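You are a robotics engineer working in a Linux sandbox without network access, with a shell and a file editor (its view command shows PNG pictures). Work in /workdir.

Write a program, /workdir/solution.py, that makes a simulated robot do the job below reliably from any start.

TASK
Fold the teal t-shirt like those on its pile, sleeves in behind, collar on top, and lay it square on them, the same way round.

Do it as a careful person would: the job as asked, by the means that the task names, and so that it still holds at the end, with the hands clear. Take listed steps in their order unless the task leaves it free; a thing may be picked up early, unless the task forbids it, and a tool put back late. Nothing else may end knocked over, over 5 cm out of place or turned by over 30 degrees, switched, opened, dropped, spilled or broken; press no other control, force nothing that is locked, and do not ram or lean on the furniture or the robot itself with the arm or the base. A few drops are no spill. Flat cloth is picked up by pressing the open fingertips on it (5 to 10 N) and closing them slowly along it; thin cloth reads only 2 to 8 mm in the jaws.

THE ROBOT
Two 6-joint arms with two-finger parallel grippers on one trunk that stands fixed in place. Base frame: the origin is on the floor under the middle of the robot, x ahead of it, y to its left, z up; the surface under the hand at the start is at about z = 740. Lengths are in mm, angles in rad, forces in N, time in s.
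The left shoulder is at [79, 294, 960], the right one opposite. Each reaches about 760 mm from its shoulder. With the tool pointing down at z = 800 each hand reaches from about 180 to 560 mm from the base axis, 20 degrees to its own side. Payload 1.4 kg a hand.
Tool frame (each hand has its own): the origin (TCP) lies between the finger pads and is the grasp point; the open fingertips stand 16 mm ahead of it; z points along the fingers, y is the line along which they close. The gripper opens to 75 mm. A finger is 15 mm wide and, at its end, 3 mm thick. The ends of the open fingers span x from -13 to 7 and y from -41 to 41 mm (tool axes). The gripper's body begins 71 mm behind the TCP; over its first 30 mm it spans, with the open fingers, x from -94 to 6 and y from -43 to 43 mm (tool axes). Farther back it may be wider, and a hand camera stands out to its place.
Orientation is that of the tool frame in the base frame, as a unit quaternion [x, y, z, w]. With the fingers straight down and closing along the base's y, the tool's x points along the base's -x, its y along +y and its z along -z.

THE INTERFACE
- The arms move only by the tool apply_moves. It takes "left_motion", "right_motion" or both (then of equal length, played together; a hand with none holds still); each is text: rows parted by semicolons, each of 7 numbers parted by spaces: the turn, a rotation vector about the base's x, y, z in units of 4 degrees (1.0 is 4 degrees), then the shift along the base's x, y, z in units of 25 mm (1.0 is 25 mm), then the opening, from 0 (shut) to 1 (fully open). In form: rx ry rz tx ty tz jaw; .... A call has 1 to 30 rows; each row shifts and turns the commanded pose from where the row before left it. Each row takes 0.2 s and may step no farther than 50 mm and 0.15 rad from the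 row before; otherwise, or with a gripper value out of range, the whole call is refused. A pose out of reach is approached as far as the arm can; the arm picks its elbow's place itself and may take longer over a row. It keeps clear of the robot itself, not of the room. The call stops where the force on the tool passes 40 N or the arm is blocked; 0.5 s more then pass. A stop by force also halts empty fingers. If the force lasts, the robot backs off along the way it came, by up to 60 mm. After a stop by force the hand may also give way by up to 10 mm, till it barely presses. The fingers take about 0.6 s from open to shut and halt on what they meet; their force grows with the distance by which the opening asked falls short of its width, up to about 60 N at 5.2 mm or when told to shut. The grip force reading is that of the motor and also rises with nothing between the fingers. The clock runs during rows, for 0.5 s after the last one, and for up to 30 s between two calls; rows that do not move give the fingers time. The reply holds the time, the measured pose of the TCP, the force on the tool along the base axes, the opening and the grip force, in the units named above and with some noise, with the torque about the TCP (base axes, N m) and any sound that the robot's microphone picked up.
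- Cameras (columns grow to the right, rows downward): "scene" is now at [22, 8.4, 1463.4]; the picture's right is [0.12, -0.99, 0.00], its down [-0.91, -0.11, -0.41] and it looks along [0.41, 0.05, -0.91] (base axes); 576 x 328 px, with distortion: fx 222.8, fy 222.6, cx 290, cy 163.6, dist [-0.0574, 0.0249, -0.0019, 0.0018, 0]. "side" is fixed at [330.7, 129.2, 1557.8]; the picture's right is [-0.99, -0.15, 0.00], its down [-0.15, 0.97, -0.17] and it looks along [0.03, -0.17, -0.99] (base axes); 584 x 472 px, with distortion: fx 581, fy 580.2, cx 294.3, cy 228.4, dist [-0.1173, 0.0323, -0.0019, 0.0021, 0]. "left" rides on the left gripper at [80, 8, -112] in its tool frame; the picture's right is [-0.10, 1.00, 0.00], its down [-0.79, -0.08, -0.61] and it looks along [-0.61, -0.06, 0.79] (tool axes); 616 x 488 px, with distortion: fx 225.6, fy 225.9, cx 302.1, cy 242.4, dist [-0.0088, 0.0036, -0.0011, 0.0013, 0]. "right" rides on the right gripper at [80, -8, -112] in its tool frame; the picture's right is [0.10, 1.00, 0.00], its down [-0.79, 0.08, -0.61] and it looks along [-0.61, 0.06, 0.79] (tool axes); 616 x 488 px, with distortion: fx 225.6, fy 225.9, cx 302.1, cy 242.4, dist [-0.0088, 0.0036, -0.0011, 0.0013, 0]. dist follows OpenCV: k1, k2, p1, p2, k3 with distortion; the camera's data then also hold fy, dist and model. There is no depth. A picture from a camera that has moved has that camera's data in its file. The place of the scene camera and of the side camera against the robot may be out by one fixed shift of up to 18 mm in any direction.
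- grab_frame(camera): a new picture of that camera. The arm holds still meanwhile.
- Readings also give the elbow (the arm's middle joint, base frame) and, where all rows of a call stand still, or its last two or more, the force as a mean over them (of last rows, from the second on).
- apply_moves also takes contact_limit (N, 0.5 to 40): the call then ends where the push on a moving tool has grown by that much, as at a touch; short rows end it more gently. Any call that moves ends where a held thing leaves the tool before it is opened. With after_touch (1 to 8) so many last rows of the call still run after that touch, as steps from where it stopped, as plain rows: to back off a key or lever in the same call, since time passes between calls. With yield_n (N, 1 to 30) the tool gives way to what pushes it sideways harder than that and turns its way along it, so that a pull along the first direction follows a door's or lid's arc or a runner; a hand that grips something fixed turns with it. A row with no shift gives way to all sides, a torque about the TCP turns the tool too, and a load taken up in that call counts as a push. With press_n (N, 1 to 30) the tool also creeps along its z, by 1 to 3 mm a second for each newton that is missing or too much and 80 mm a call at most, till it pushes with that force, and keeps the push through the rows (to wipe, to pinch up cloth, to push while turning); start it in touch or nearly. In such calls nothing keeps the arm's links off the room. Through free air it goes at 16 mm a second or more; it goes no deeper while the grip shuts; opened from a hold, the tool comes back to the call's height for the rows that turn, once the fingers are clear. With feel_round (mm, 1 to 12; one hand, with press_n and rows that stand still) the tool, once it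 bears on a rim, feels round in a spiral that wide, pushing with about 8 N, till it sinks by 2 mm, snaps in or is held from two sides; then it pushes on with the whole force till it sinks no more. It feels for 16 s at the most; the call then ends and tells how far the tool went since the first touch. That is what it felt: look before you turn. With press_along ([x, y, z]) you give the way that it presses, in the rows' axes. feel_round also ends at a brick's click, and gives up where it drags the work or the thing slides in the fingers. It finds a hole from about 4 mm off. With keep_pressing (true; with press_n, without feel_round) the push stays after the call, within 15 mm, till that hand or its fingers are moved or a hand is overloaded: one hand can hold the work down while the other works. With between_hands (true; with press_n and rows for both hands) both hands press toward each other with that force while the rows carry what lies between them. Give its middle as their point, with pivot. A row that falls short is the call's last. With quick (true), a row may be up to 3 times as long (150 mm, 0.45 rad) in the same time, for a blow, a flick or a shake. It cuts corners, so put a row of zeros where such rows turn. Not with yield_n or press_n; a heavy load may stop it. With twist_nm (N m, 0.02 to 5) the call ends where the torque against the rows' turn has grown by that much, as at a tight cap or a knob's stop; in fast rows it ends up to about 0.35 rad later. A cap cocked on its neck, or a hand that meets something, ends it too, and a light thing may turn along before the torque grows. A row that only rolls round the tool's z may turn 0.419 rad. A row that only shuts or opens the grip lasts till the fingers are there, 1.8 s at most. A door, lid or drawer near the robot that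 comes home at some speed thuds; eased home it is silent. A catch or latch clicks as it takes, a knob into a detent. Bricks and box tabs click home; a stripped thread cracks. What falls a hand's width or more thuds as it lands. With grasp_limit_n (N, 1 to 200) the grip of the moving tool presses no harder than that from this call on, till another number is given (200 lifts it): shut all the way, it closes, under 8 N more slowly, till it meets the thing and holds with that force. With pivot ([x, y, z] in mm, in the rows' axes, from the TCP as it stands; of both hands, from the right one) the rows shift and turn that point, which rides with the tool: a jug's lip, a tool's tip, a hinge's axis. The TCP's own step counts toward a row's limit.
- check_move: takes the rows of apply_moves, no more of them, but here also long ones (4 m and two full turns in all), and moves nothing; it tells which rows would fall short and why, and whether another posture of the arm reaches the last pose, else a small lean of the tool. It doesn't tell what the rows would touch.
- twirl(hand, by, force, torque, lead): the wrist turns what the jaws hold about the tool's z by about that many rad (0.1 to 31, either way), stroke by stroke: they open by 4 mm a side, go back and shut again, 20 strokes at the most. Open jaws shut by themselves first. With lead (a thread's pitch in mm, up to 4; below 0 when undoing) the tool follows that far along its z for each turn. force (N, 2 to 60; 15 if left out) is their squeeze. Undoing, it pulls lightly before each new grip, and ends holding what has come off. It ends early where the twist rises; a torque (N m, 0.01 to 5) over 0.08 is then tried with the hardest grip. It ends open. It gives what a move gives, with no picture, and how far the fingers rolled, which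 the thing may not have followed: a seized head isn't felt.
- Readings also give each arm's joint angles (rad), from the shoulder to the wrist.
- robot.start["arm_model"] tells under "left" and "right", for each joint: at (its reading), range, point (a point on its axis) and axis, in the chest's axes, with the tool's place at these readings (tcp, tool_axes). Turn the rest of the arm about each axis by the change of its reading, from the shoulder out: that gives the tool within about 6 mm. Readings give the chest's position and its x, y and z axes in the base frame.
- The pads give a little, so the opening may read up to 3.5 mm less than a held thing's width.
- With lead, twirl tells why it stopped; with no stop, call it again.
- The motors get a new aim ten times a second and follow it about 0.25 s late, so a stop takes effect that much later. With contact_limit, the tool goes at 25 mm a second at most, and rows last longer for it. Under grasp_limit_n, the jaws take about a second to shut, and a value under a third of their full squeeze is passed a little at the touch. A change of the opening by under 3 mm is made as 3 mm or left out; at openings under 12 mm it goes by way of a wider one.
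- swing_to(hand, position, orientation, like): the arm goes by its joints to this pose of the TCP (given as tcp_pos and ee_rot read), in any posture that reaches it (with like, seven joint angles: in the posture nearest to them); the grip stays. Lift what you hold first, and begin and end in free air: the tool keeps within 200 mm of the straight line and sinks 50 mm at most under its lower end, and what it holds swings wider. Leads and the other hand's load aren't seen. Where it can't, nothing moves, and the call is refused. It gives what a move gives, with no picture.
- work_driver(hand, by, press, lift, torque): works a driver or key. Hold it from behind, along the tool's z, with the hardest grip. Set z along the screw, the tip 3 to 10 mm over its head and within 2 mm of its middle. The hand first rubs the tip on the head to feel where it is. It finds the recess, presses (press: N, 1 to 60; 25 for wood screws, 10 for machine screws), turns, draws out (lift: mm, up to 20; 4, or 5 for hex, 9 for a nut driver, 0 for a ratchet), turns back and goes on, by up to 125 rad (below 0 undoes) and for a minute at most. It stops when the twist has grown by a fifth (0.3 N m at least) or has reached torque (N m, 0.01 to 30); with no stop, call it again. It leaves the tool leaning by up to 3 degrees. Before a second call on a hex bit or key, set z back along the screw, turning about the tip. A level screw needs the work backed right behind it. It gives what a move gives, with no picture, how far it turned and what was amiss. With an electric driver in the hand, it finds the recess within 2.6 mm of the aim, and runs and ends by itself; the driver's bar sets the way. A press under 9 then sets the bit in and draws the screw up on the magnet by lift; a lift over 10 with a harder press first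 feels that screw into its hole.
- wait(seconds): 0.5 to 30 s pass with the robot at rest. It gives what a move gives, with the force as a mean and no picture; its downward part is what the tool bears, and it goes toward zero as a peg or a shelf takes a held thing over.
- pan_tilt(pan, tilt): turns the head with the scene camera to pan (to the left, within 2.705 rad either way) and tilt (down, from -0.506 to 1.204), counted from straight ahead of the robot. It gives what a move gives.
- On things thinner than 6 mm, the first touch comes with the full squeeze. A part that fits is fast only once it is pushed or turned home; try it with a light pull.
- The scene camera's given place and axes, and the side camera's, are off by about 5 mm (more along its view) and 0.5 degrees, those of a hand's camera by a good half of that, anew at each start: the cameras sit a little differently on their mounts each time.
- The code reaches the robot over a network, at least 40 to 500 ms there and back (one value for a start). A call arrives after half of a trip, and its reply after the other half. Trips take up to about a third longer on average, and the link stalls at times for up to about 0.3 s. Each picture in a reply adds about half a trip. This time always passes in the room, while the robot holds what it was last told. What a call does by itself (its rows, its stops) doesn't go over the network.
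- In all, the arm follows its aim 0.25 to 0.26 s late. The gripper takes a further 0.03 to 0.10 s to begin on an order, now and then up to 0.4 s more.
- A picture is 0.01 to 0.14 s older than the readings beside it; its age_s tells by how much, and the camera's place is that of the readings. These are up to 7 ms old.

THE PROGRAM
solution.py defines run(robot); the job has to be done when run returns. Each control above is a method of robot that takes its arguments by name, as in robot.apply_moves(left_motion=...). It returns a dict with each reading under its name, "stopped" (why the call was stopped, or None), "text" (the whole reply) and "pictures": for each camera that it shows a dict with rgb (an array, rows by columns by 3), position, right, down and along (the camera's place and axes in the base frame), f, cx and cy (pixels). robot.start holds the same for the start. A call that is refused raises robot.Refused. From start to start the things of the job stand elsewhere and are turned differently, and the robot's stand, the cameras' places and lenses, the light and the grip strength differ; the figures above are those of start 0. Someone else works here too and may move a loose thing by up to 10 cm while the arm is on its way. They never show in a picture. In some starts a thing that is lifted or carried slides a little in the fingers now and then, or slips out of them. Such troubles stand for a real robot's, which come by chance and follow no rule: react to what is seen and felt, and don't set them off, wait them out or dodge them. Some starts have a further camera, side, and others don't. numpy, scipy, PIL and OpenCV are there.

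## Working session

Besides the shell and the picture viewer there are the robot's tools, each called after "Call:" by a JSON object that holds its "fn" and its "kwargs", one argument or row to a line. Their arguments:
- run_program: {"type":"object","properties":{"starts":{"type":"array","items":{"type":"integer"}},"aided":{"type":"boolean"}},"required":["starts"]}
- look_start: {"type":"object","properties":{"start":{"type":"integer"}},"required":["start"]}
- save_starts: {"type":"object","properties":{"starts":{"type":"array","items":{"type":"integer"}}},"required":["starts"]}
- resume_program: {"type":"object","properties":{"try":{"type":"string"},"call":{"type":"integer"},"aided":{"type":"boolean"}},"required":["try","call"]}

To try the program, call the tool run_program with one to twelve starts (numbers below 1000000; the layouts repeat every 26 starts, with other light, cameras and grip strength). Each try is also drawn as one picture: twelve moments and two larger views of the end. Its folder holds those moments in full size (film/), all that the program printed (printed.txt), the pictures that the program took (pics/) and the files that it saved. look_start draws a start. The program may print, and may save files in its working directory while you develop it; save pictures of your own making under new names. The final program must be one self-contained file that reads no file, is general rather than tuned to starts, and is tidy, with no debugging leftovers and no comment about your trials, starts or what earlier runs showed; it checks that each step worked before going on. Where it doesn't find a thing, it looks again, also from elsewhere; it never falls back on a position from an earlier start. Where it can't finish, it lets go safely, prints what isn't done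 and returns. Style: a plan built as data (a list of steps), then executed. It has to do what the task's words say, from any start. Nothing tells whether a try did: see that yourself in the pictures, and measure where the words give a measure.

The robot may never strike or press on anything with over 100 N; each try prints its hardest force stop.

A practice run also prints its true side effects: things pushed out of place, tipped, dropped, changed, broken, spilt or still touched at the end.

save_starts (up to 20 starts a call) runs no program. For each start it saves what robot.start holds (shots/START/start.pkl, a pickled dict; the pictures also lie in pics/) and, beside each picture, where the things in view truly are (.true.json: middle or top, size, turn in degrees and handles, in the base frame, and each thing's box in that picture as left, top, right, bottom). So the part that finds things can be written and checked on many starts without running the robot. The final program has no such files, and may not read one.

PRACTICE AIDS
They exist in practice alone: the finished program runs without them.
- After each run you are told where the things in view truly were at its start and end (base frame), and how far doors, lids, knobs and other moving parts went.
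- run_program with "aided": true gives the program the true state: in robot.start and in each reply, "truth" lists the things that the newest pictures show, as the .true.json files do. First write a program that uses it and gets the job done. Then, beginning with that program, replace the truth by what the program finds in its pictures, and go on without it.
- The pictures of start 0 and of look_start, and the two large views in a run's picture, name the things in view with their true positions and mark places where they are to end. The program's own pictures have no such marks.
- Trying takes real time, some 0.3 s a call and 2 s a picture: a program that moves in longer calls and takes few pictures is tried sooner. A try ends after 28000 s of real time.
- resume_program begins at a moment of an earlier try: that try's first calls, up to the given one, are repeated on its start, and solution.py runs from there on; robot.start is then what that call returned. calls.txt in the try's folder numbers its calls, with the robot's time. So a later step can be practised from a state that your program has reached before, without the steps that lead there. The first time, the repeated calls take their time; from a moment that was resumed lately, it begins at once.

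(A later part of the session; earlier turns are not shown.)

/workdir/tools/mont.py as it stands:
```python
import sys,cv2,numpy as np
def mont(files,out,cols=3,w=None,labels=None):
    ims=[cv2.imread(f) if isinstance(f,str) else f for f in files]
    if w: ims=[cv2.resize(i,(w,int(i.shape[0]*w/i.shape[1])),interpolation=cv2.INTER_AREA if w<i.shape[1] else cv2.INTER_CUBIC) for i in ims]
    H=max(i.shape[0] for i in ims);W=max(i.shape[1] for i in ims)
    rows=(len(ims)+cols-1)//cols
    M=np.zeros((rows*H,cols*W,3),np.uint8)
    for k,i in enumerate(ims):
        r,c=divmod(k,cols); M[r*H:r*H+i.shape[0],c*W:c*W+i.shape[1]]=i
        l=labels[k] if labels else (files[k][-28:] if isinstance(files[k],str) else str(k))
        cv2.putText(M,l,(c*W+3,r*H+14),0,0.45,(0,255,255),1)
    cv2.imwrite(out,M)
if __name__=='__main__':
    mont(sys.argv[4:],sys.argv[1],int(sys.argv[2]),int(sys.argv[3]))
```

View /workdir/view/a.png

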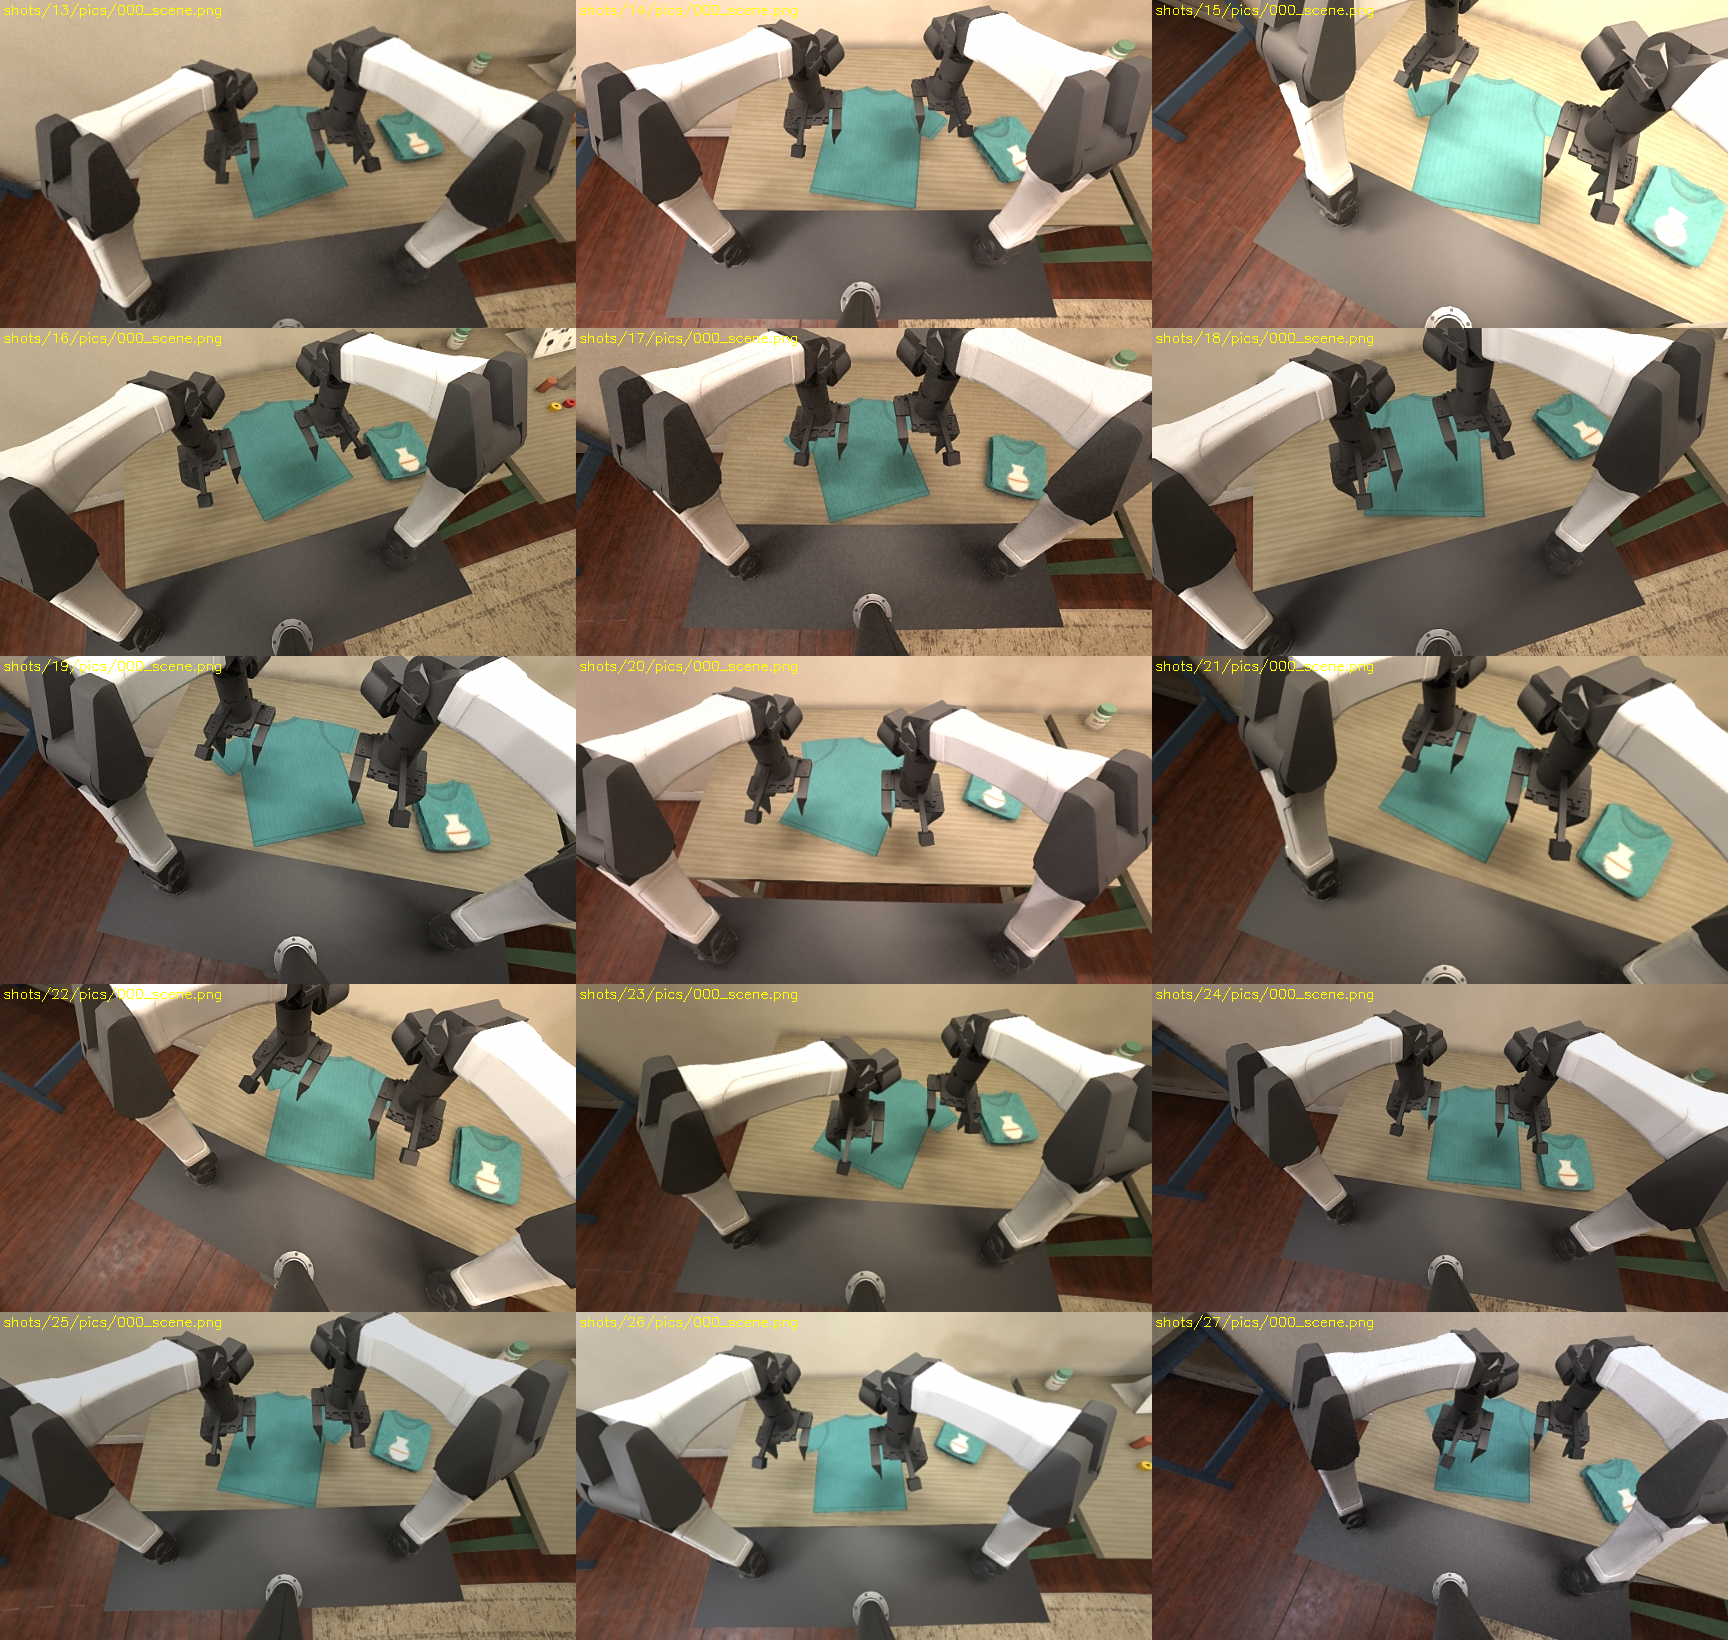

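```bash
cd /workdir; mkdir -p dev; cat > dev/base.py <<'E'
import time, pickle
import numpy as np, cv2
from scipy.spatial.transform import Rotation as Rot, Slerp
np.set_printoptions(precision=1, suppress=True, linewidth=200)
HANDS=('left','right')
BASE={'left':np.array([60.,300.]),'right':np.array([60.,-300.])}
DOWN=Rot.from_quat([0,1,0,0])
def V(*a): return np.array(a,float)
def unit(v): return np.asarray(v,float)/np.linalg.norm(v)
def pose(yaw=0., tilt=0., tdir=0.):
    """deg. yaw about z; then fingers lean toward direction tdir by tilt"""
    t=np.radians(tdir)
    return Rot.from_rotvec(np.radians(tilt)*V(np.sin(t),-np.cos(t),0))*Rot.from_euler('z',yaw,degrees=True)*DOWN
def radial(h,p):
    d=np.asarray(p)[:2]-BASE[h]; return np.degrees(np.arctan2(d[1],d[0])),np.linalg.norm(d)
class Bot:
    def __init__(s,robot,cmd=None):
        s.r=robot; s.last=robot.start; s.n=0
        s.p={h:np.array(s.last[h+'_tcp_pos'],float) for h in HANDS}
        s.R={h:Rot.from_quat(s.last[h+'_ee_rot']) for h in HANDS}
        s.j={h:1.0 if s.last[h+'_gripper_width']>70 else (0. if s.last[h+'_gripper_width']<15 else s.last[h+'_gripper_width']/75) for h in HANDS}
    def meas(s,h): return np.array(s.last[h+'_tcp_pos']),Rot.from_quat(s.last[h+'_ee_rot'])
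    def log(s,tag,hs=HANDS):
        L=s.last; o=f"{tag} t={L['t']:.1f}"
        for h in hs:
            p,R=s.meas(h)
            o+=f" | {h[0]} p={p} e={p-s.p[h]} r={np.degrees((R*s.R[h].inv()).as_rotvec())} F={np.array(L[h+'_ft_force'])} w={L[h+'_gripper_width']} g={L[h+'_grasp_force']}"
        if L.get('stopped'): o+=' STOP '+str(L['stopped'])
        print(o)
    def play(s,paths,tag='',**kw):
        """paths: hand -> list of (p,R,jaw)"""
        n=max(len(v) for v in paths.values())
        for a in range(0,n,30):
            args={}
            for h,v in paths.items():
                rows=[]
                for i in range(a,min(n,a+30)):
                    p,R,j=v[min(i,len(v)-1)]
                    rv=np.degrees((R*s.R[h].inv()).as_rotvec())/4; d=(p-s.p[h])/25
                    rows.append(' '.join('%.4f'%x for x in (*rv,*d,j)))
                    s.p[h],s.R[h],s.j[h]=np.array(p,float),R,j
                args[h+'_motion']='; '.join(rows)
            s.last=s.r.apply_moves(**args,**kw); s.n+=1
            if s.last['stopped']: break
        s.log(f'[{s.n}] '+tag,paths.keys())
        return s.last
    def go(s,tag='',step=35.,turn=0.12,hold=0,kw={},**way):
        """way: hand -> list of (p,R,jaw) waypoints (None keeps)"""
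        cur={h:(s.p[h],s.R[h],s.j[h]) for h in way}; paths={h:[] for h in way}
        for k in range(max(len(v) for v in way.values())):
            tg={}
            for h,v in way.items():
                w=v[min(k,len(v)-1)]; tg[h]=tuple(c if x is None else x for x,c in zip(w,cur[h]))
            n=max(1,*[int(np.ceil(max(np.linalg.norm(tg[h][0]-cur[h][0])/step,(tg[h][1]*cur[h][1].inv()).magnitude()/turn))) for h in way])
            for h in way:
                rv=(tg[h][1]*cur[h][1].inv()).as_rotvec()
                for i in range(1,n+1):
                    f=i/n; paths[h].append((cur[h][0]+f*(tg[h][0]-cur[h][0]),Rot.from_rotvec(f*rv)*cur[h][1],cur[h][2]+f*(tg[h][2]-cur[h][2])))
                cur[h]=(np.array(tg[h][0],float),tg[h][1],tg[h][2])
        for h in way: paths[h]+= [paths[h][-1]]*hold
        return s.play(paths,tag,**kw)
    def jaws(s,n,tag='jaws',kw={},**to):
        return s.play({h:[(s.p[h],s.R[h],s.j[h]+(j-s.j[h])*i/n) for i in range(1,n+1)] for h,j in to.items()},tag,**kw)
    def shot(s,*cams):
        o=[]
        for c in cams:
            r=s.r.grab_frame(camera=c); s.n+=1; o.append(r)
        return o
E
cat > dev/kin.py <<'E'
import pickle,numpy as np
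from scipy.spatial.transform import Rotation as Rot
from scipy.optimize import least_squares
from base import *
st=pickle.load(open('/workdir/shots/0/start.pkl','rb'))
M=st['arm_model']
IDX=[0,1,3,4,5,6]
def fk(h,q):
    m=M[h]; R=np.eye(3); t=np.zeros(3); pts=[]
    for k,i in enumerate(IDX):
        a=np.array(m['axis'][i]);p=np.array(m['point'][i])
        pts.append(R@p+t+V(0,0,960))
        Ri=Rot.from_rotvec(a*(q[k]-m['at'][i])).as_matrix()
        t=R@(p-Ri@p)+t; R=R@Ri
    return R@np.array(m['tcp'])+t+V(0,0,960),R@np.array(m['tool_axes']).T,pts
def ik(h,p,R,q0=None):
    m=M[h]; lo=np.array([m['range'][i][0] for i in IDX]);hi=np.array([m['range'][i][1] for i in IDX])
    if q0 is None: q0=np.array([m['at'][i] for i in IDX])
    def f(q):
        P,Q,_=fk(h,q); return np.r_[P-p,200*(Rot.from_matrix(Q)*R.inv()).as_rotvec()]
    r=least_squares(f,np.clip(q0,lo+1e-3,hi-1e-3),bounds=(lo,hi)); return r.x,np.linalg.norm(r.fun)
if __name__=='__main__':
    np.set_printoptions(precision=2)
    for z in (755,800,900,1000,1050,1100):
      for tilt in (0,15,30,45,60,75,90):
        ok=[]
        for r in range(100,800,10):
            q,e=ik('left',V(60+r,300,z),pose(0,tilt,0))
            if e<1: ok.append(r)
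        print(z,tilt,ok[:1],ok[-1:])
E
cd dev; python3 kin.py
```

```text
755 0 [100] [490]
755 15 [120] [550]
755 30 [190] [610]
755 45 [250] [670]
755 60 [320] [720]
755 75 [460] [740]
755 90 [580] [750]
800 0 [100] [480]
800 15 [100] [550]
800 30 [150] [610]
800 45 [240] [670]
800 60 [290] [720]
800 75 [420] [750]
800 90 [560] [760]
900 0 [100] [450]
900 15 [100] [520]
900 30 [100] [590]
900 45 [110] [650]
900 60 [180] [710]
900 75 [320] [750]
900 90 [460] [770]
1000 0 [100] [350]
1000 15 [100] [460]
1000 30 [100] [540]
1000 45 [100] [610]
1000 60 [110] [680]
1000 75 [150] [730]
1000 90 [240] [770]
1050 0 [] []
1050 15 [120] [410]
1050 30 [100] [500]
1050 45 [100] [580]
1050 60 [100] [660]
1050 75 [150] [720]
1050 90 [220] [760]
1100 0 [] []
1100 15 [] []
1100 30 [120] [460]
1100 45 [100] [540]
1100 60 [100] [620]
1100 75 [100] [690]
1100 90 [180] [740]
```

```bash
cd /workdir; cat > dev/e1.py <<'E'
def run(robot):
    t0=time.time()
    b=Bot(robot)
    print(robot.start.get('truth'))
    b.go('park',left=[(V(200,560,1000),pose(60),1)],right=[(V(200,-560,1000),pose(-60),1)])
    print(b.last['text']); print(b.last.keys(), b.last['pictures'].keys())
    r=robot.pan_tilt(pan=-0.1,tilt=1.0); print(r['text'], r['pictures'].keys())
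    b.shot('scene','side')
    # left hem corner
    P=V(262,172,790)
    b.go('above',left=[(V(262,300,900),pose(0),0.6),(P,pose(0),0.6)],hold=2)
    b.go('still',left=[(None,None,None)],hold=2)
    b.shot('left','side')
    for z in (770,760,755,750,745,740):
        b.go('down',left=[(V(262,172,z),None,None)],step=10,hold=2)
    b.shot('left')
    b.jaws(10,left=0)
    b.jaws(2,left=0)
    b.shot('left')
    b.go('up',left=[(V(262,172,850),None,None)],step=15,hold=2)
    b.shot('left','scene','side')
    print(b.last.get('truth'))
    print('wall',time.time()-t0)
E
cat dev/base.py dev/e1.py > solution.py
```

```text
(no output)
```

Call:
{"fn": "run_program", "kwargs": {
  "starts": [0],
  "aided": true
}}

```text
start 0: the program ran to its end; ended at 33 s after 22 calls; force stops 1, the hardest at 52 N; side effects: clay tee is still touched; picture: runs/004_start0/film.png
truly, at the start (base frame, mm): teal t-shirt middle [473.0, 32.0, 742.0], its own corners (two of the hem, then the upper outer ends) [[245.0, -138.0, 742.0], [239.0, 195.0, 742.0], [583.0, 287.0, 743.0], [592.0, -218.0, 743.0]], the middle of its top edge [676.0, 36.0, 742.0], 100% lying open
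truly, at the end (base frame, mm): teal t-shirt middle [438.0, 58.0, 753.0], its own corners (two of the hem, then the upper outer ends) [[198.0, -86.0, 742.0], [242.0, 183.0, 853.0], [546.0, 300.0, 742.0], [539.0, -195.0, 743.0]], the middle of its top edge [641.0, 53.0, 742.0], 97% lying open; folded teal t-shirt middle [546.0, -397.0, 771.0], turned -121.0 degrees
idth: 75.0
left_grasp_force: 0.1
left_joint angles: [-1.075, 0.267, 0.0, 1.438, 1.431, 1.569, -0.03]
left_elbow: [102.8, 379.0, 1215.1]
right_tcp_pos: [198.3, -561.2, 997.8]
right_ee_rot: [0.499, 0.866, -0.001, 0.0]
right_ft_force: [0.4, 1.2, -0.4]
right_moment: [-0.04, -0.02, -0.03]
right_gripper_width: 75.0
right_grasp_force: 0.0
right_joint angles: [-1.077, 0.26, 0.0, 1.459, 1.421, 1.573, -0.031]
right_elbow: [102.1, -377.1, 1215.0]
chest position: [-0.1, -0.0, 960.1]
chest axes: [[1.0, 0.0, 0.0], [0.0, 1.0, 0.0], [0.0, 0.0, 1.0]]
head pan, tilt: [-0.099, 1.0] dict_keys([])
[4] above t=9.6 | l p=[261.7 173.  789.2] e=[-0.3  1.  -0.8] r=[-0.1 -0.1 -0.2] F=[-0.5 -0.1  0.6] w=44.5 g=0.1
[5] still t=10.9 | l p=[261.7 173.  789.2] e=[-0.3  1.  -0.8] r=[-0.2 -0.1 -0.2] F=[-0.2  0.  -0.4] w=44.5 g=0.0
[8] down t=13.1 | l p=[262.3 172.9 769.8] e=[ 0.3  0.9 -0.2] r=[-0.1 -0.1 -0.1] F=[0.4 0.7 1.4] w=44.5 g=0.0
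[9] down t=14.4 | l p=[262.3 171.9 760.7] e=[ 0.3 -0.1  0.7] r=[-0.1 -0.1 -0.2] F=[-0.8  0.7  0. ] w=44.5 g=0.0
[10] down t=15.8 | l p=[261.9 172.3 758.6] e=[-0.1  0.3  3.6] r=[-0.1  0.  -0.2] F=[ 1.1  1.3 13.6] w=44.5 g=0.0
[11] down t=17.1 | l p=[259.6 173.1 756.8] e=[-2.4  1.1  6.8] r=[ 0.1  0.9 -0.3] F=[ 2.3  3.6 29.5] w=44.2 g=0.0
[12] down t=18.5 | l p=[257.2 174.5 754.6] e=[-4.8  2.5  9.6] r=[ 0.5  1.6 -0.5] F=[ 2.2  5.4 36.4] w=44.0 g=0.0
[13] down t=19.5 | l p=[259.6 172.7 758.2] e=[-2.4  0.7 18.2] r=[-0.2  1.5 -0.8] F=[ 2.4  1.3 17.8] w=44.5 g=0.0 STOP stopped in row 2 (left hand): the force on the tool passed its limit at 52 N (the readings are from after the stop); the commanded pose is now the measured one
[15] jaws t=27.4 | l p=[258.5 166.3 758.3] e=[-3.5 -5.7 18.3] r=[-2.1  1.9 -0.1] F=[ 1.4 -0.2 16.4] w=3.4 g=22.6
[16] jaws t=28.5 | l p=[258.5 166.3 758.3] e=[-3.5 -5.7 18.3] r=[-2.1  1.9 -0.1] F=[ 1.2 -1.7 16.3] w=3.4 g=22.8
[18] up t=31.6 | l p=[257.7 172.3 864.1] e=[-4.3  0.3 14.1] r=[-0.2  1.7 -0.6] F=[ 0.3  1.  -0.9] w=3.4 g=22.5
[{'name': 'teal t-shirt', 'centre': [438.0, 58.0, 753.0], 'corners': [[198.0, -86.0, 742.0], [529.0, -202.0, 743.0], [659.0, 106.0, 742.0], [242.0, 183.0, 853.0]], 'top_z': 864.0, 'own_corners': [[198.0, -86.0, 742.0], [242.0, 183.0, 853.0], [546.0, 300.0, 742.0], [539.0, -195.0, 743.0]], 'lies_open': 0.97, 'neck': [641.0, 53.0, 742.0]}, {'name': 'folded teal t-shirt', 'centre': [546.0, -397.0, 771.0], 'size': [189.0, 229.0, 21.0], 'yaw': -121.0, 'tilt': 0, 'foot_top_z': [761.0, 782.0]}]
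wall 136.2506082057953
```

View /workdir/runs/004_start0/film.png

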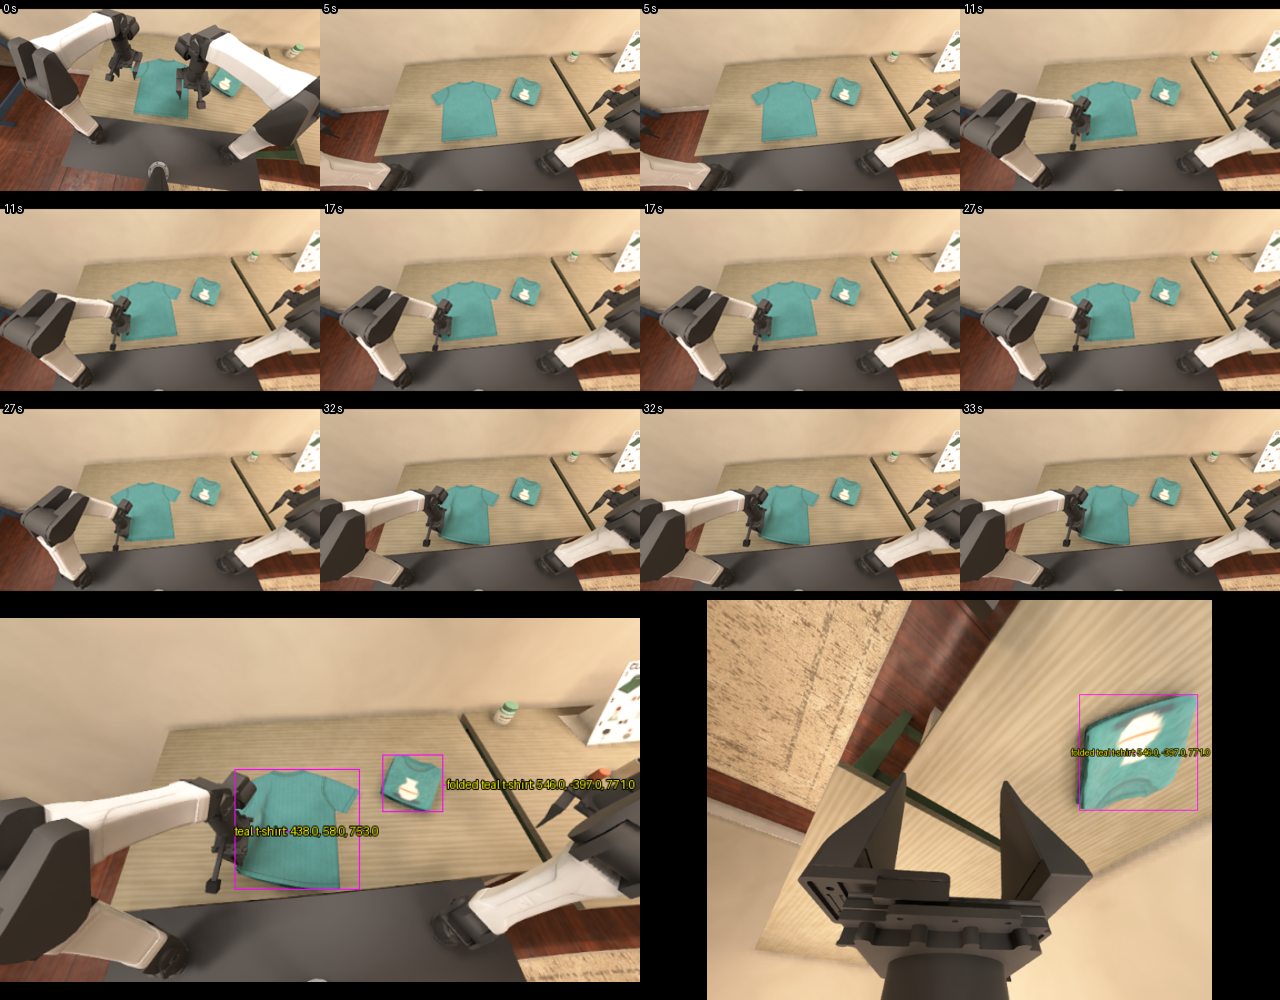

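```bash
cd /workdir; ls runs/004_start0 runs/004_start0/*/; head -c 2500 runs/004_start0/printed.txt; cat runs/004_start0/calls.txt | cut -c1-150; python3 tools/mont.py view/a.png 3 600 runs/004_start0/pics/*.png
```

```text
runs/004_start0:
calls.txt
film
film.png
pics
printed.txt
solution.py

runs/004_start0/film/:
00_0s.png
01_5s.png
02_5s.png
03_11s.png
04_11s.png
05_17s.png
06_17s.png
07_27s.png
08_27s.png
09_32s.png
10_32s.png
11_33s.png

runs/004_start0/pics/:
000_left.json
000_left.png
000_right.json
000_right.png
000_scene.json
000_scene.png
000_side.json
000_side.png
003_scene.json
003_scene.png
004_side.json
004_side.png
008_left.json
008_left.png
009_side.json
009_side.png
017_left.json
017_left.png
021_left.json
021_left.png
023_left.json
023_left.png
024_scene.json
024_scene.png
025_side.json
025_side.png
[{'name': 'teal t-shirt', 'centre': [473.0, 32.0, 742.0], 'corners': [[239.0, 195.0, 742.0], [245.0, -138.0, 742.0], [592.0, -218.0, 743.0], [583.0, 287.0, 743.0]], 'top_z': 748.0, 'own_corners': [[245.0, -138.0, 742.0], [239.0, 195.0, 742.0], [583.0, 287.0, 743.0], [592.0, -218.0, 743.0]], 'lies_open': 1.0, 'neck': [676.0, 36.0, 742.0]}]
[1] park t=3.5 | l p=[ 200.   562.5 1000.6] e=[0.  2.5 0.6] r=[ 0.1 -0.2 -0.1] F=[-1.3 -1.1 -1. ] w=75.0 g=0.0 | r p=[ 198.3 -560.2  998.2] e=[-1.7 -0.2 -1.8] r=[-0.   0.2  0.1] F=[-0.9  1.2 -0.9] w=75.0 g=0.0
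t: 3.5
left_tcp_pos: [200.0, 562.5, 1000.6]
left_ee_rot: [-0.499, 0.866, 0.0, 0.002]
left_ft_force: [-1.3, -1.1, -1.0]
left_moment: [0.0, -0.02, 0.02]
left_gripper_width: 75.0
left_grasp_force: 0.0
left_joint angles: [-1.077, 0.269, 0.0, 1.438, 1.433, 1.569, -0.03]
left_elbow: [102.8, 379.0, 1215.1]
right_tcp_pos: [198.3, -560.2, 998.2]
right_ee_rot: [0.499, 0.866, -0.001, -0.001]
right_ft_force: [-0.9, 1.2, -0.9]
right_moment: [-0.04, -0.01, 0.03]
right_gripper_width: 75.0
right_grasp_force: 0.0
right_joint angles: [-1.077, 0.258, 0.0, 1.461, 1.422, 1.573, -0.031]
right_elbow: [101.0, -376.9, 1214.8]
left joints allow a turn about the tool's z of: [2.094, -2.094]
right joints allow a turn about the tool's z of: [2.094, -2.094]
chest position: [-0.1, -0.0, 960.1]
chest axes: [[1.0, 0.0, 0.0], [0.0, 1.0, -0.0001], [0.0, 0.0001, 1.0]]
head pan, tilt: [0.122, 1.15]
dict_keys(['stopped', 'text', 't', 'left_tcp_pos', 'left_ee_rot', 'left_ft_force', 'left_moment', 'left_gripper_width', 'left_grasp_force', 'left_joint angles', 'left_elbow', 'right_tcp_pos', 'right_ee_rot', 'right_ft_force', 'right_moment', 'right_gripper_width', 'right_grasp_force', 'right_joint angles', 'right_elbow', "left joints allow a turn about the tool's z of", "right joints allow a turn about the tool's z of", 'chest position', 'chest axes', 'head pan, tilt', 'truth', 'pictures']) dict_keys([])
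t: 4.9
left_tcp_pos: [200.2, 562.4, 1000.6]
left_ee_rot: [-0.499, 0.866, 0.0, 0.002]
left_ft_force: [-0.3, -0.1, 0.5]
left_moment: [-0.02, 0.01, 0.0]
left_gripper_width: 75.0
left_grasp_force: 0.1
left_joint angles: [-1.075, 0.267, 0.0, 1.438, 1.431, 1.569, -0.03]
left_elbow: [102.8, 379.0, 1215.1]
right_tcp_pos: [198.3, -561.2, 997.8]
right_ee_rot: [0.499, 0.866, -0.001, 0.0]
right_ft_force: [0.4, 1.2, -0.4]
right_moment: [-0.04, -0.02, -0.03]
right_gripper_width: 75.0
right_grasp_force: 0.0
right_joint angles: [-1.077, 0.26, 0.0, 1.459, 1.421, 1.573, -0.031 3.5 s apply_moves
2 4.9 s pan_tilt
3 5.1 s grab_frame
4 5.5 s grab_frame
5 9.6 s apply_moves
6 10.9 s apply_moves
7 11.1 s grab_frame
8 11.4 s grab_frame
9 13.1 s apply_moves
10 14.4 s apply_moves
11 15.8 s apply_moves
12 17.1 s apply_moves
13 18.5 s apply_moves
14 19.5 s apply_moves
15 19.7 s grab_frame
16 27.4 s apply_moves
17 28.5 s apply_moves
18 28.8 s grab_frame
19 31.6 s apply_moves
20 31.8 s grab_frame
21 32.1 s grab_frame
22 32.5 s grab_frame
```

View /workdir/view/a.png

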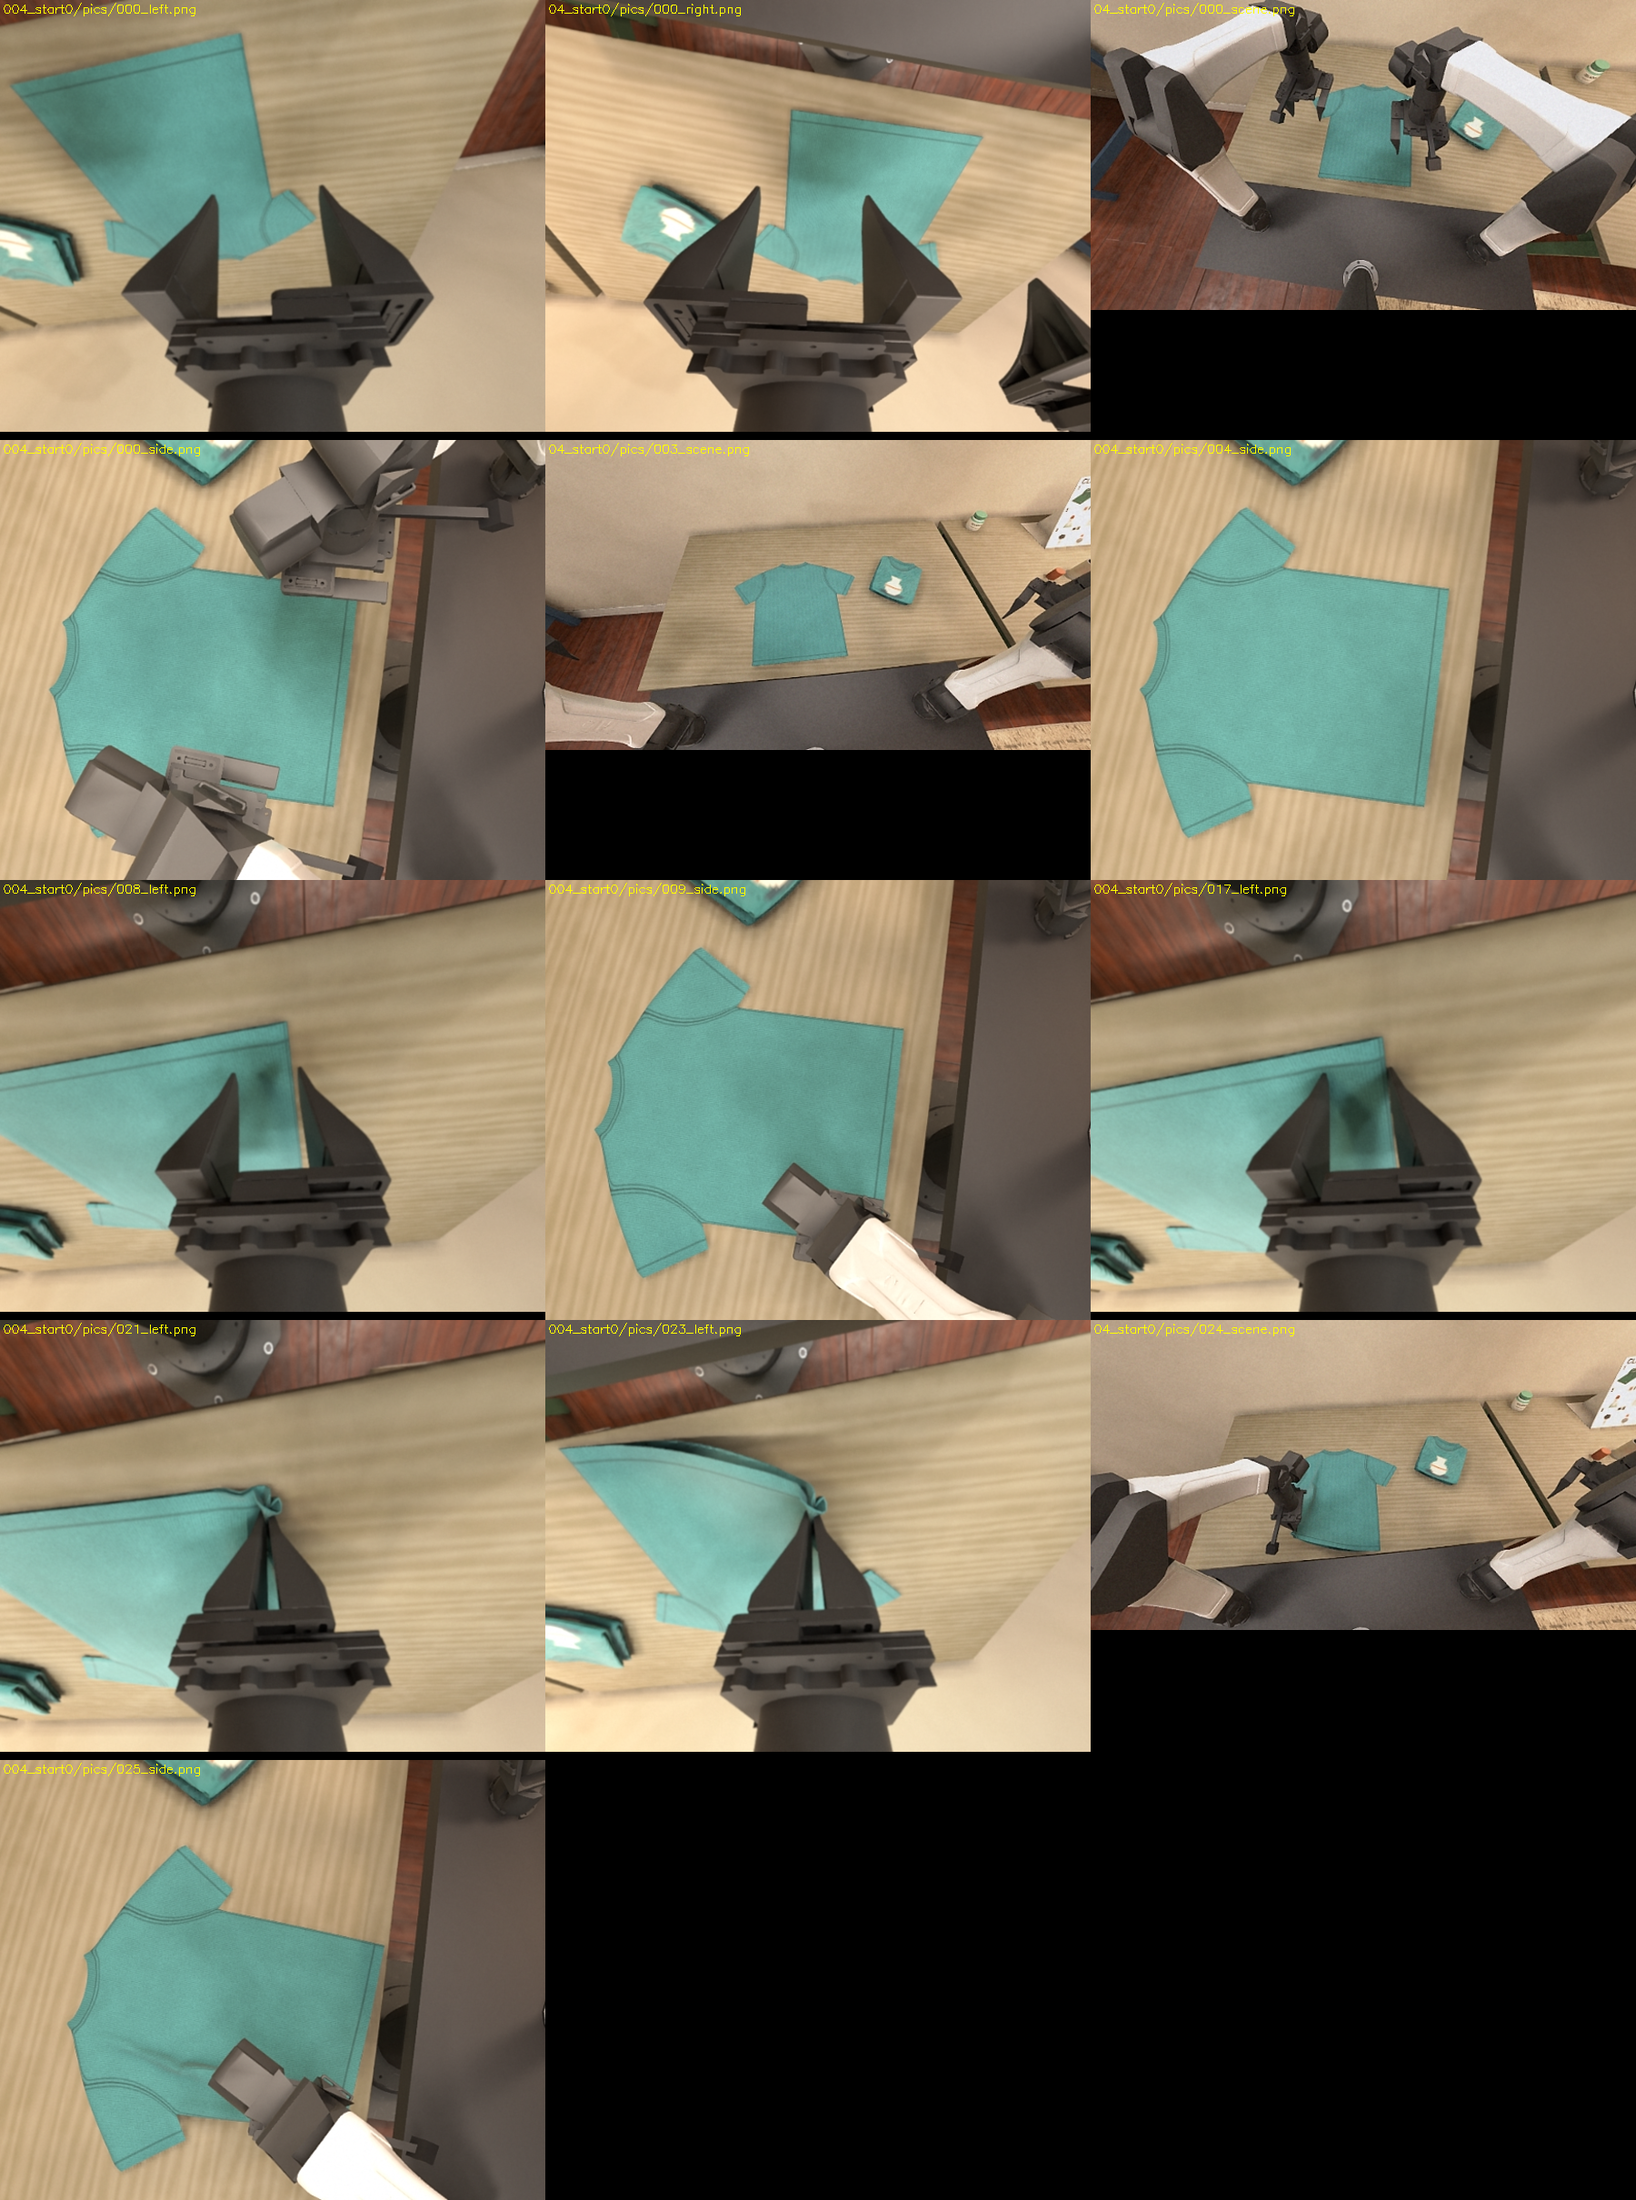

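```bash
cd /workdir; which gcc g++ cc clang; cat > tools/top.py <<'E'
import json,sys,cv2,numpy as np
def load(f):
    c=json.load(open(f.replace('.png','.json'))); c={k:(np.array(v) if isinstance(v,list) else v) for k,v in c.items()}
    c['rgb']=cv2.imread(f)[:,:,::-1].copy(); return c
def proj(c,P):
    d=P-c['position']; z=d@c['along']; x=d@c['right']/z; y=d@c['down']/z
    k1,k2,p1,p2,k3=c['dist']; r=x*x+y*y; g=1+k1*r+k2*r*r
    return np.stack([c['cx']+c['f']*(x*g+2*p1*x*y+p2*(r+2*x*x)),c['cy']+c['fy']*(y*g+p1*(r+2*y*y)+2*p2*x*y)],-1)
def top(c,z=742,x=(130,800),y=(-650,400),s=1.,grid=True):
    X,Y=np.meshgrid(np.arange(x[1],x[0],-s),np.arange(y[1],y[0],-s),indexing='ij')
    uv=proj(c,np.stack([X,Y,0*X+z],-1)).astype(np.float32)
    im=cv2.remap(c['rgb'][:,:,::-1].copy(),uv[...,0],uv[...,1],cv2.INTER_CUBIC)
    if grid:
        for a in range(-1000,1000,50):
            for b in range(-1000,1000,50):
                cv2.circle(im,(int((y[1]-b)/s),int((x[1]-a)/s)),1,(0,0,255) if a%100==0 and b%100==0 else (255,0,0),-1)
        for a in range(-1000,1000,100):
            cv2.putText(im,str(a),(0,int((x[1]-a)/s)),0,.35,(0,0,0)); cv2.putText(im,str(a),(int((y[1]-a)/s)-10,im.shape[0]-3),0,.35,(0,0,0))
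    return im
E
python3 - <<'E'
import sys; sys.path.insert(0,'tools')
from top import *
from mont import mont
c=load('runs/004_start0/pics/004_side.png')
im=top(c,y=(-350,350),grid=False)
m=((im[...,1].astype(int)-im[...,2])>15).astype(np.uint8)
cs,_=cv2.findContours(m,cv2.RETR_EXTERNAL,cv2.CHAIN_APPROX_NONE); k=max(cs,key=cv2.contourArea)
p=cv2.approxPolyDP(k,1.6,True)[:,0]; P=np.c_[800-p[:,1],350-p[:,0]].astype(float)
print(P.tolist())
i=np.argsort(P[:,0])[:2]; a,b=P[i]; 
if a[1]>b[1]: a,b=b,a
v=(b-a)/np.linalg.norm(b-a); u=np.array([v[1],-v[0]]); print(np.round(np.c_[(P-(a+b)/2)@u,(P-(a+b)/2)@v]).tolist())
r=cv2.imread('shots/21/pics/000_scene.png')[130:270,400:540]
r2=cv2.imread('runs/004_start0/pics/023_left.png')[130:300,200:370]
mont([top(c,y=(-350,350)),cv2.resize(r,(670,670),interpolation=cv2.INTER_CUBIC)],'view/a.png',2)
E
```

```text
[[587.0, -211.0], [612.0, -170.0], [643.0, -111.0], [674.0, -27.0], [689.0, -5.0], [678.0, 13.0], [672.0, 46.0], [675.0, 77.0], [678.0, 87.0], [687.0, 102.0], [677.0, 112.0], [669.0, 127.0], [648.0, 180.0], [629.0, 220.0], [580.0, 299.0], [572.0, 306.0], [567.0, 306.0], [482.0, 250.0], [481.0, 247.0], [496.0, 215.0], [494.0, 212.0], [235.0, 206.0], [232.0, 196.0], [240.0, -127.0], [499.0, -123.0], [503.0, -127.0], [490.0, -157.0], [490.0, -162.0], [572.0, -212.0], [581.0, -215.0]]
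[[457.0, -293.0], [469.0, -247.0], [482.0, -181.0], [487.0, -92.0], [495.0, -66.0], [480.0, -52.0], [465.0, -22.0], [459.0, 8.0], [459.0, 19.0], [463.0, 35.0], [450.0, 42.0], [438.0, 54.0], [403.0, 99.0], [373.0, 132.0], [304.0, 193.0], [294.0, 198.0], [289.0, 196.0], [224.0, 118.0], [224.0, 115.0], [247.0, 89.0], [246.0, 85.0], [0.0, 5.0], [-0.0, -5.0], [100.0, -312.0], [347.0, -234.0], [352.0, -237.0], [349.0, -269.0], [350.0, -274.0], [443.0, -298.0], [452.0, -299.0]]which: no gcc in (/usr/local/sbin:/usr/local/bin:/usr/sbin:/usr/bin:/sbin:/bin)
which: no g++ in (/usr/local/sbin:/usr/local/bin:/usr/sbin:/usr/bin:/sbin:/bin)
which: no cc in (/usr/local/sbin:/usr/local/bin:/usr/sbin:/usr/bin:/sbin:/bin)
which: no clang in (/usr/local/sbin:/usr/local/bin:/usr/sbin:/usr/bin:/sbin:/bin)
```

View /workdir/view/a.png

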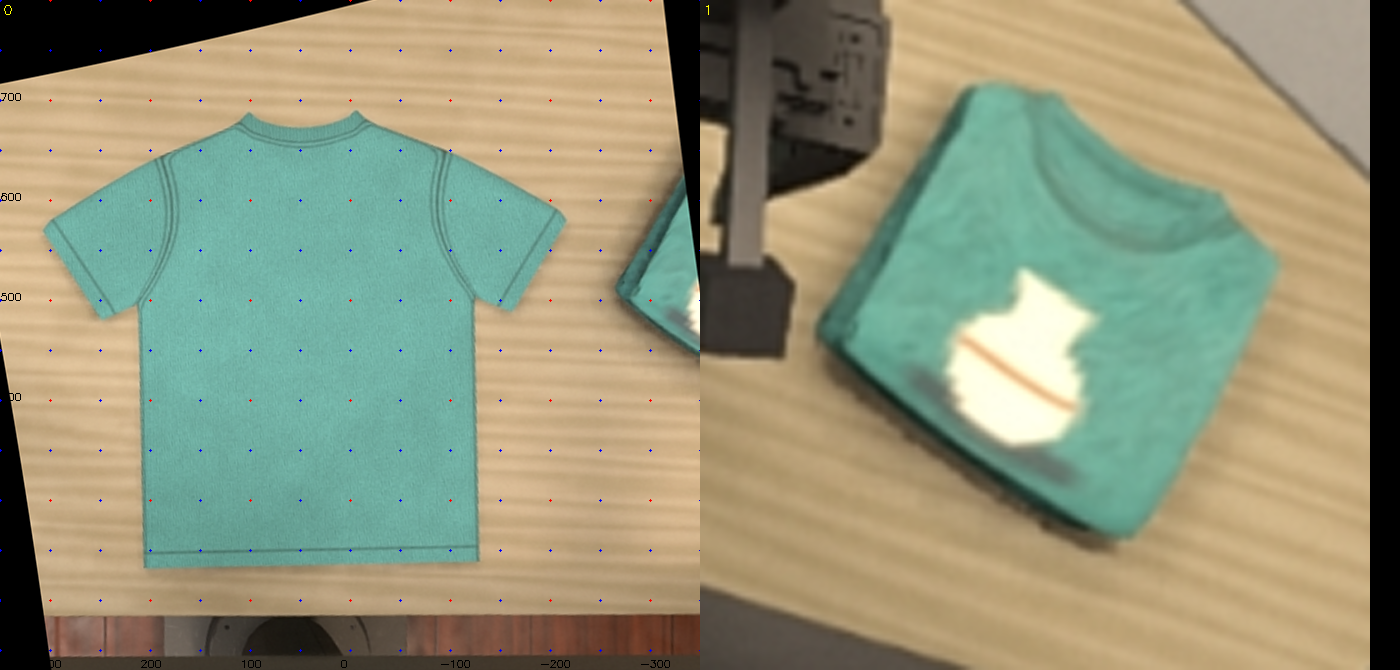

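```bash
cd /workdir; cat >> dev/base.py <<'E'
    def sync(s,hs=HANDS):
        for h in hs: s.p[h],s.R[h]=s.meas(h)
def lean(h,p,extra=0):
    a,r=radial(h,p); z=p[2]
    r=r+max(0,z-760)*0.22
    return a,max(0,(r-465)/4.0)+extra
def grip_pose(h,p,yaw,extra=0):
    """closing line horizontal at yaw+90, tool leaning about it toward yaw as far as reach needs"""
    a,t=lean(h,p,extra); c=np.cos(np.radians(a-yaw))
    t=min(50,t/max(c,0.5))
    return pose(yaw,t,yaw)
def tcp_for(tip,R): return tip-R.apply([0,0,16.])
TZ=741.
def pinch(b,g,w=45.,press=7,z=TZ):
    """g: hand -> (xy of inner finger, unit dir to the outer finger, R)"""
    b.go('over',hold=0,**{h:[(tcp_for(V(*(p+d*w/2),z+60),R),R,w/75),(tcp_for(V(*(p+d*w/2),z+12),R),R,w/75)] for h,(p,d,R) in g.items()})
    b.play({h:[(b.p[h],b.R[h],w/75)]*8 for h in g},'press',press_n=press,press_along=[0,0,-1])
    n=8
    b.play({h:[(b.p[h]-V(*d,0)*(w/2-2)*min(i,n)/n,b.R[h],w/75*(1-min(i,n)/n)) for i in range(1,n+4)] for h,(p,d,R) in g.items()},'close',press_n=press,press_along=[0,0,-1])
    for h in g: b.p[h][2]=b.meas(h)[0][2]-1.5
E
cat > dev/e2.py <<'E'
def run(robot):
    t0=time.time()
    b=Bot(robot)
    O=V(242,28.5); yaw=1.; U=V(np.cos(np.radians(yaw)),np.sin(np.radians(yaw))); W=V(-U[1],U[0])
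    S=lambda u,v:O+u*U+v*W
    robot.pan_tilt(pan=-0.1,tilt=1.1)
    F=90.
    for sg,hs,hh in ((1,'left','right'),(-1,'right','left')):
        pts={hs:(328,218),hh:(22,132)}
        Rs={hs:grip_pose(hs,V(*S(328,sg*(2*F-218)),800),yaw),hh:grip_pose(hh,V(*S(22,sg*150),760),yaw)}
        b.go('pre',**{h:[(tcp_for(V(*S(u,sg*v),880),Rs[h]),Rs[h],.6)] for h,(u,v) in pts.items()})
        pinch(b,{h:(S(u,sg*v),sg*W,Rs[h]) for h,(u,v) in pts.items()})
        print(b.last['text'] if sg==1 else '')
        b.shot('left','right')
        for ths in (range(10,91,10),range(100,181,10)):
            paths={h:[(tcp_for(V(*S(u,sg*(F+(v-F)*np.cos(np.radians(t)))),TZ+0.8*(v-F)*np.sin(np.radians(t))+20*min(1,t/60)),Rs[h]),Rs[h],0) for t in ths] for h,(u,v) in pts.items()}
            b.play(paths,'arc'); b.shot('scene')
        b.shot('left','right')
        b.play({h:[(b.p[h],b.R[h],.5)] for h in pts},'open')
        b.go('up',**{h:[(b.p[h]+V(*(-sg*W*25),30),None,None),(b.p[h]+V(*(-sg*W*25),120),None,None)] for h in pts})
        b.go('park',left=[(V(250,330,950),pose(0),.6)],right=[(V(250,-330,950),pose(0),.6)])
        b.shot('side'); print(b.last['truth'][0]); print('wall',time.time()-t0)
E
cat dev/base.py dev/e2.py > solution.py
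```

```text
(no output)
```

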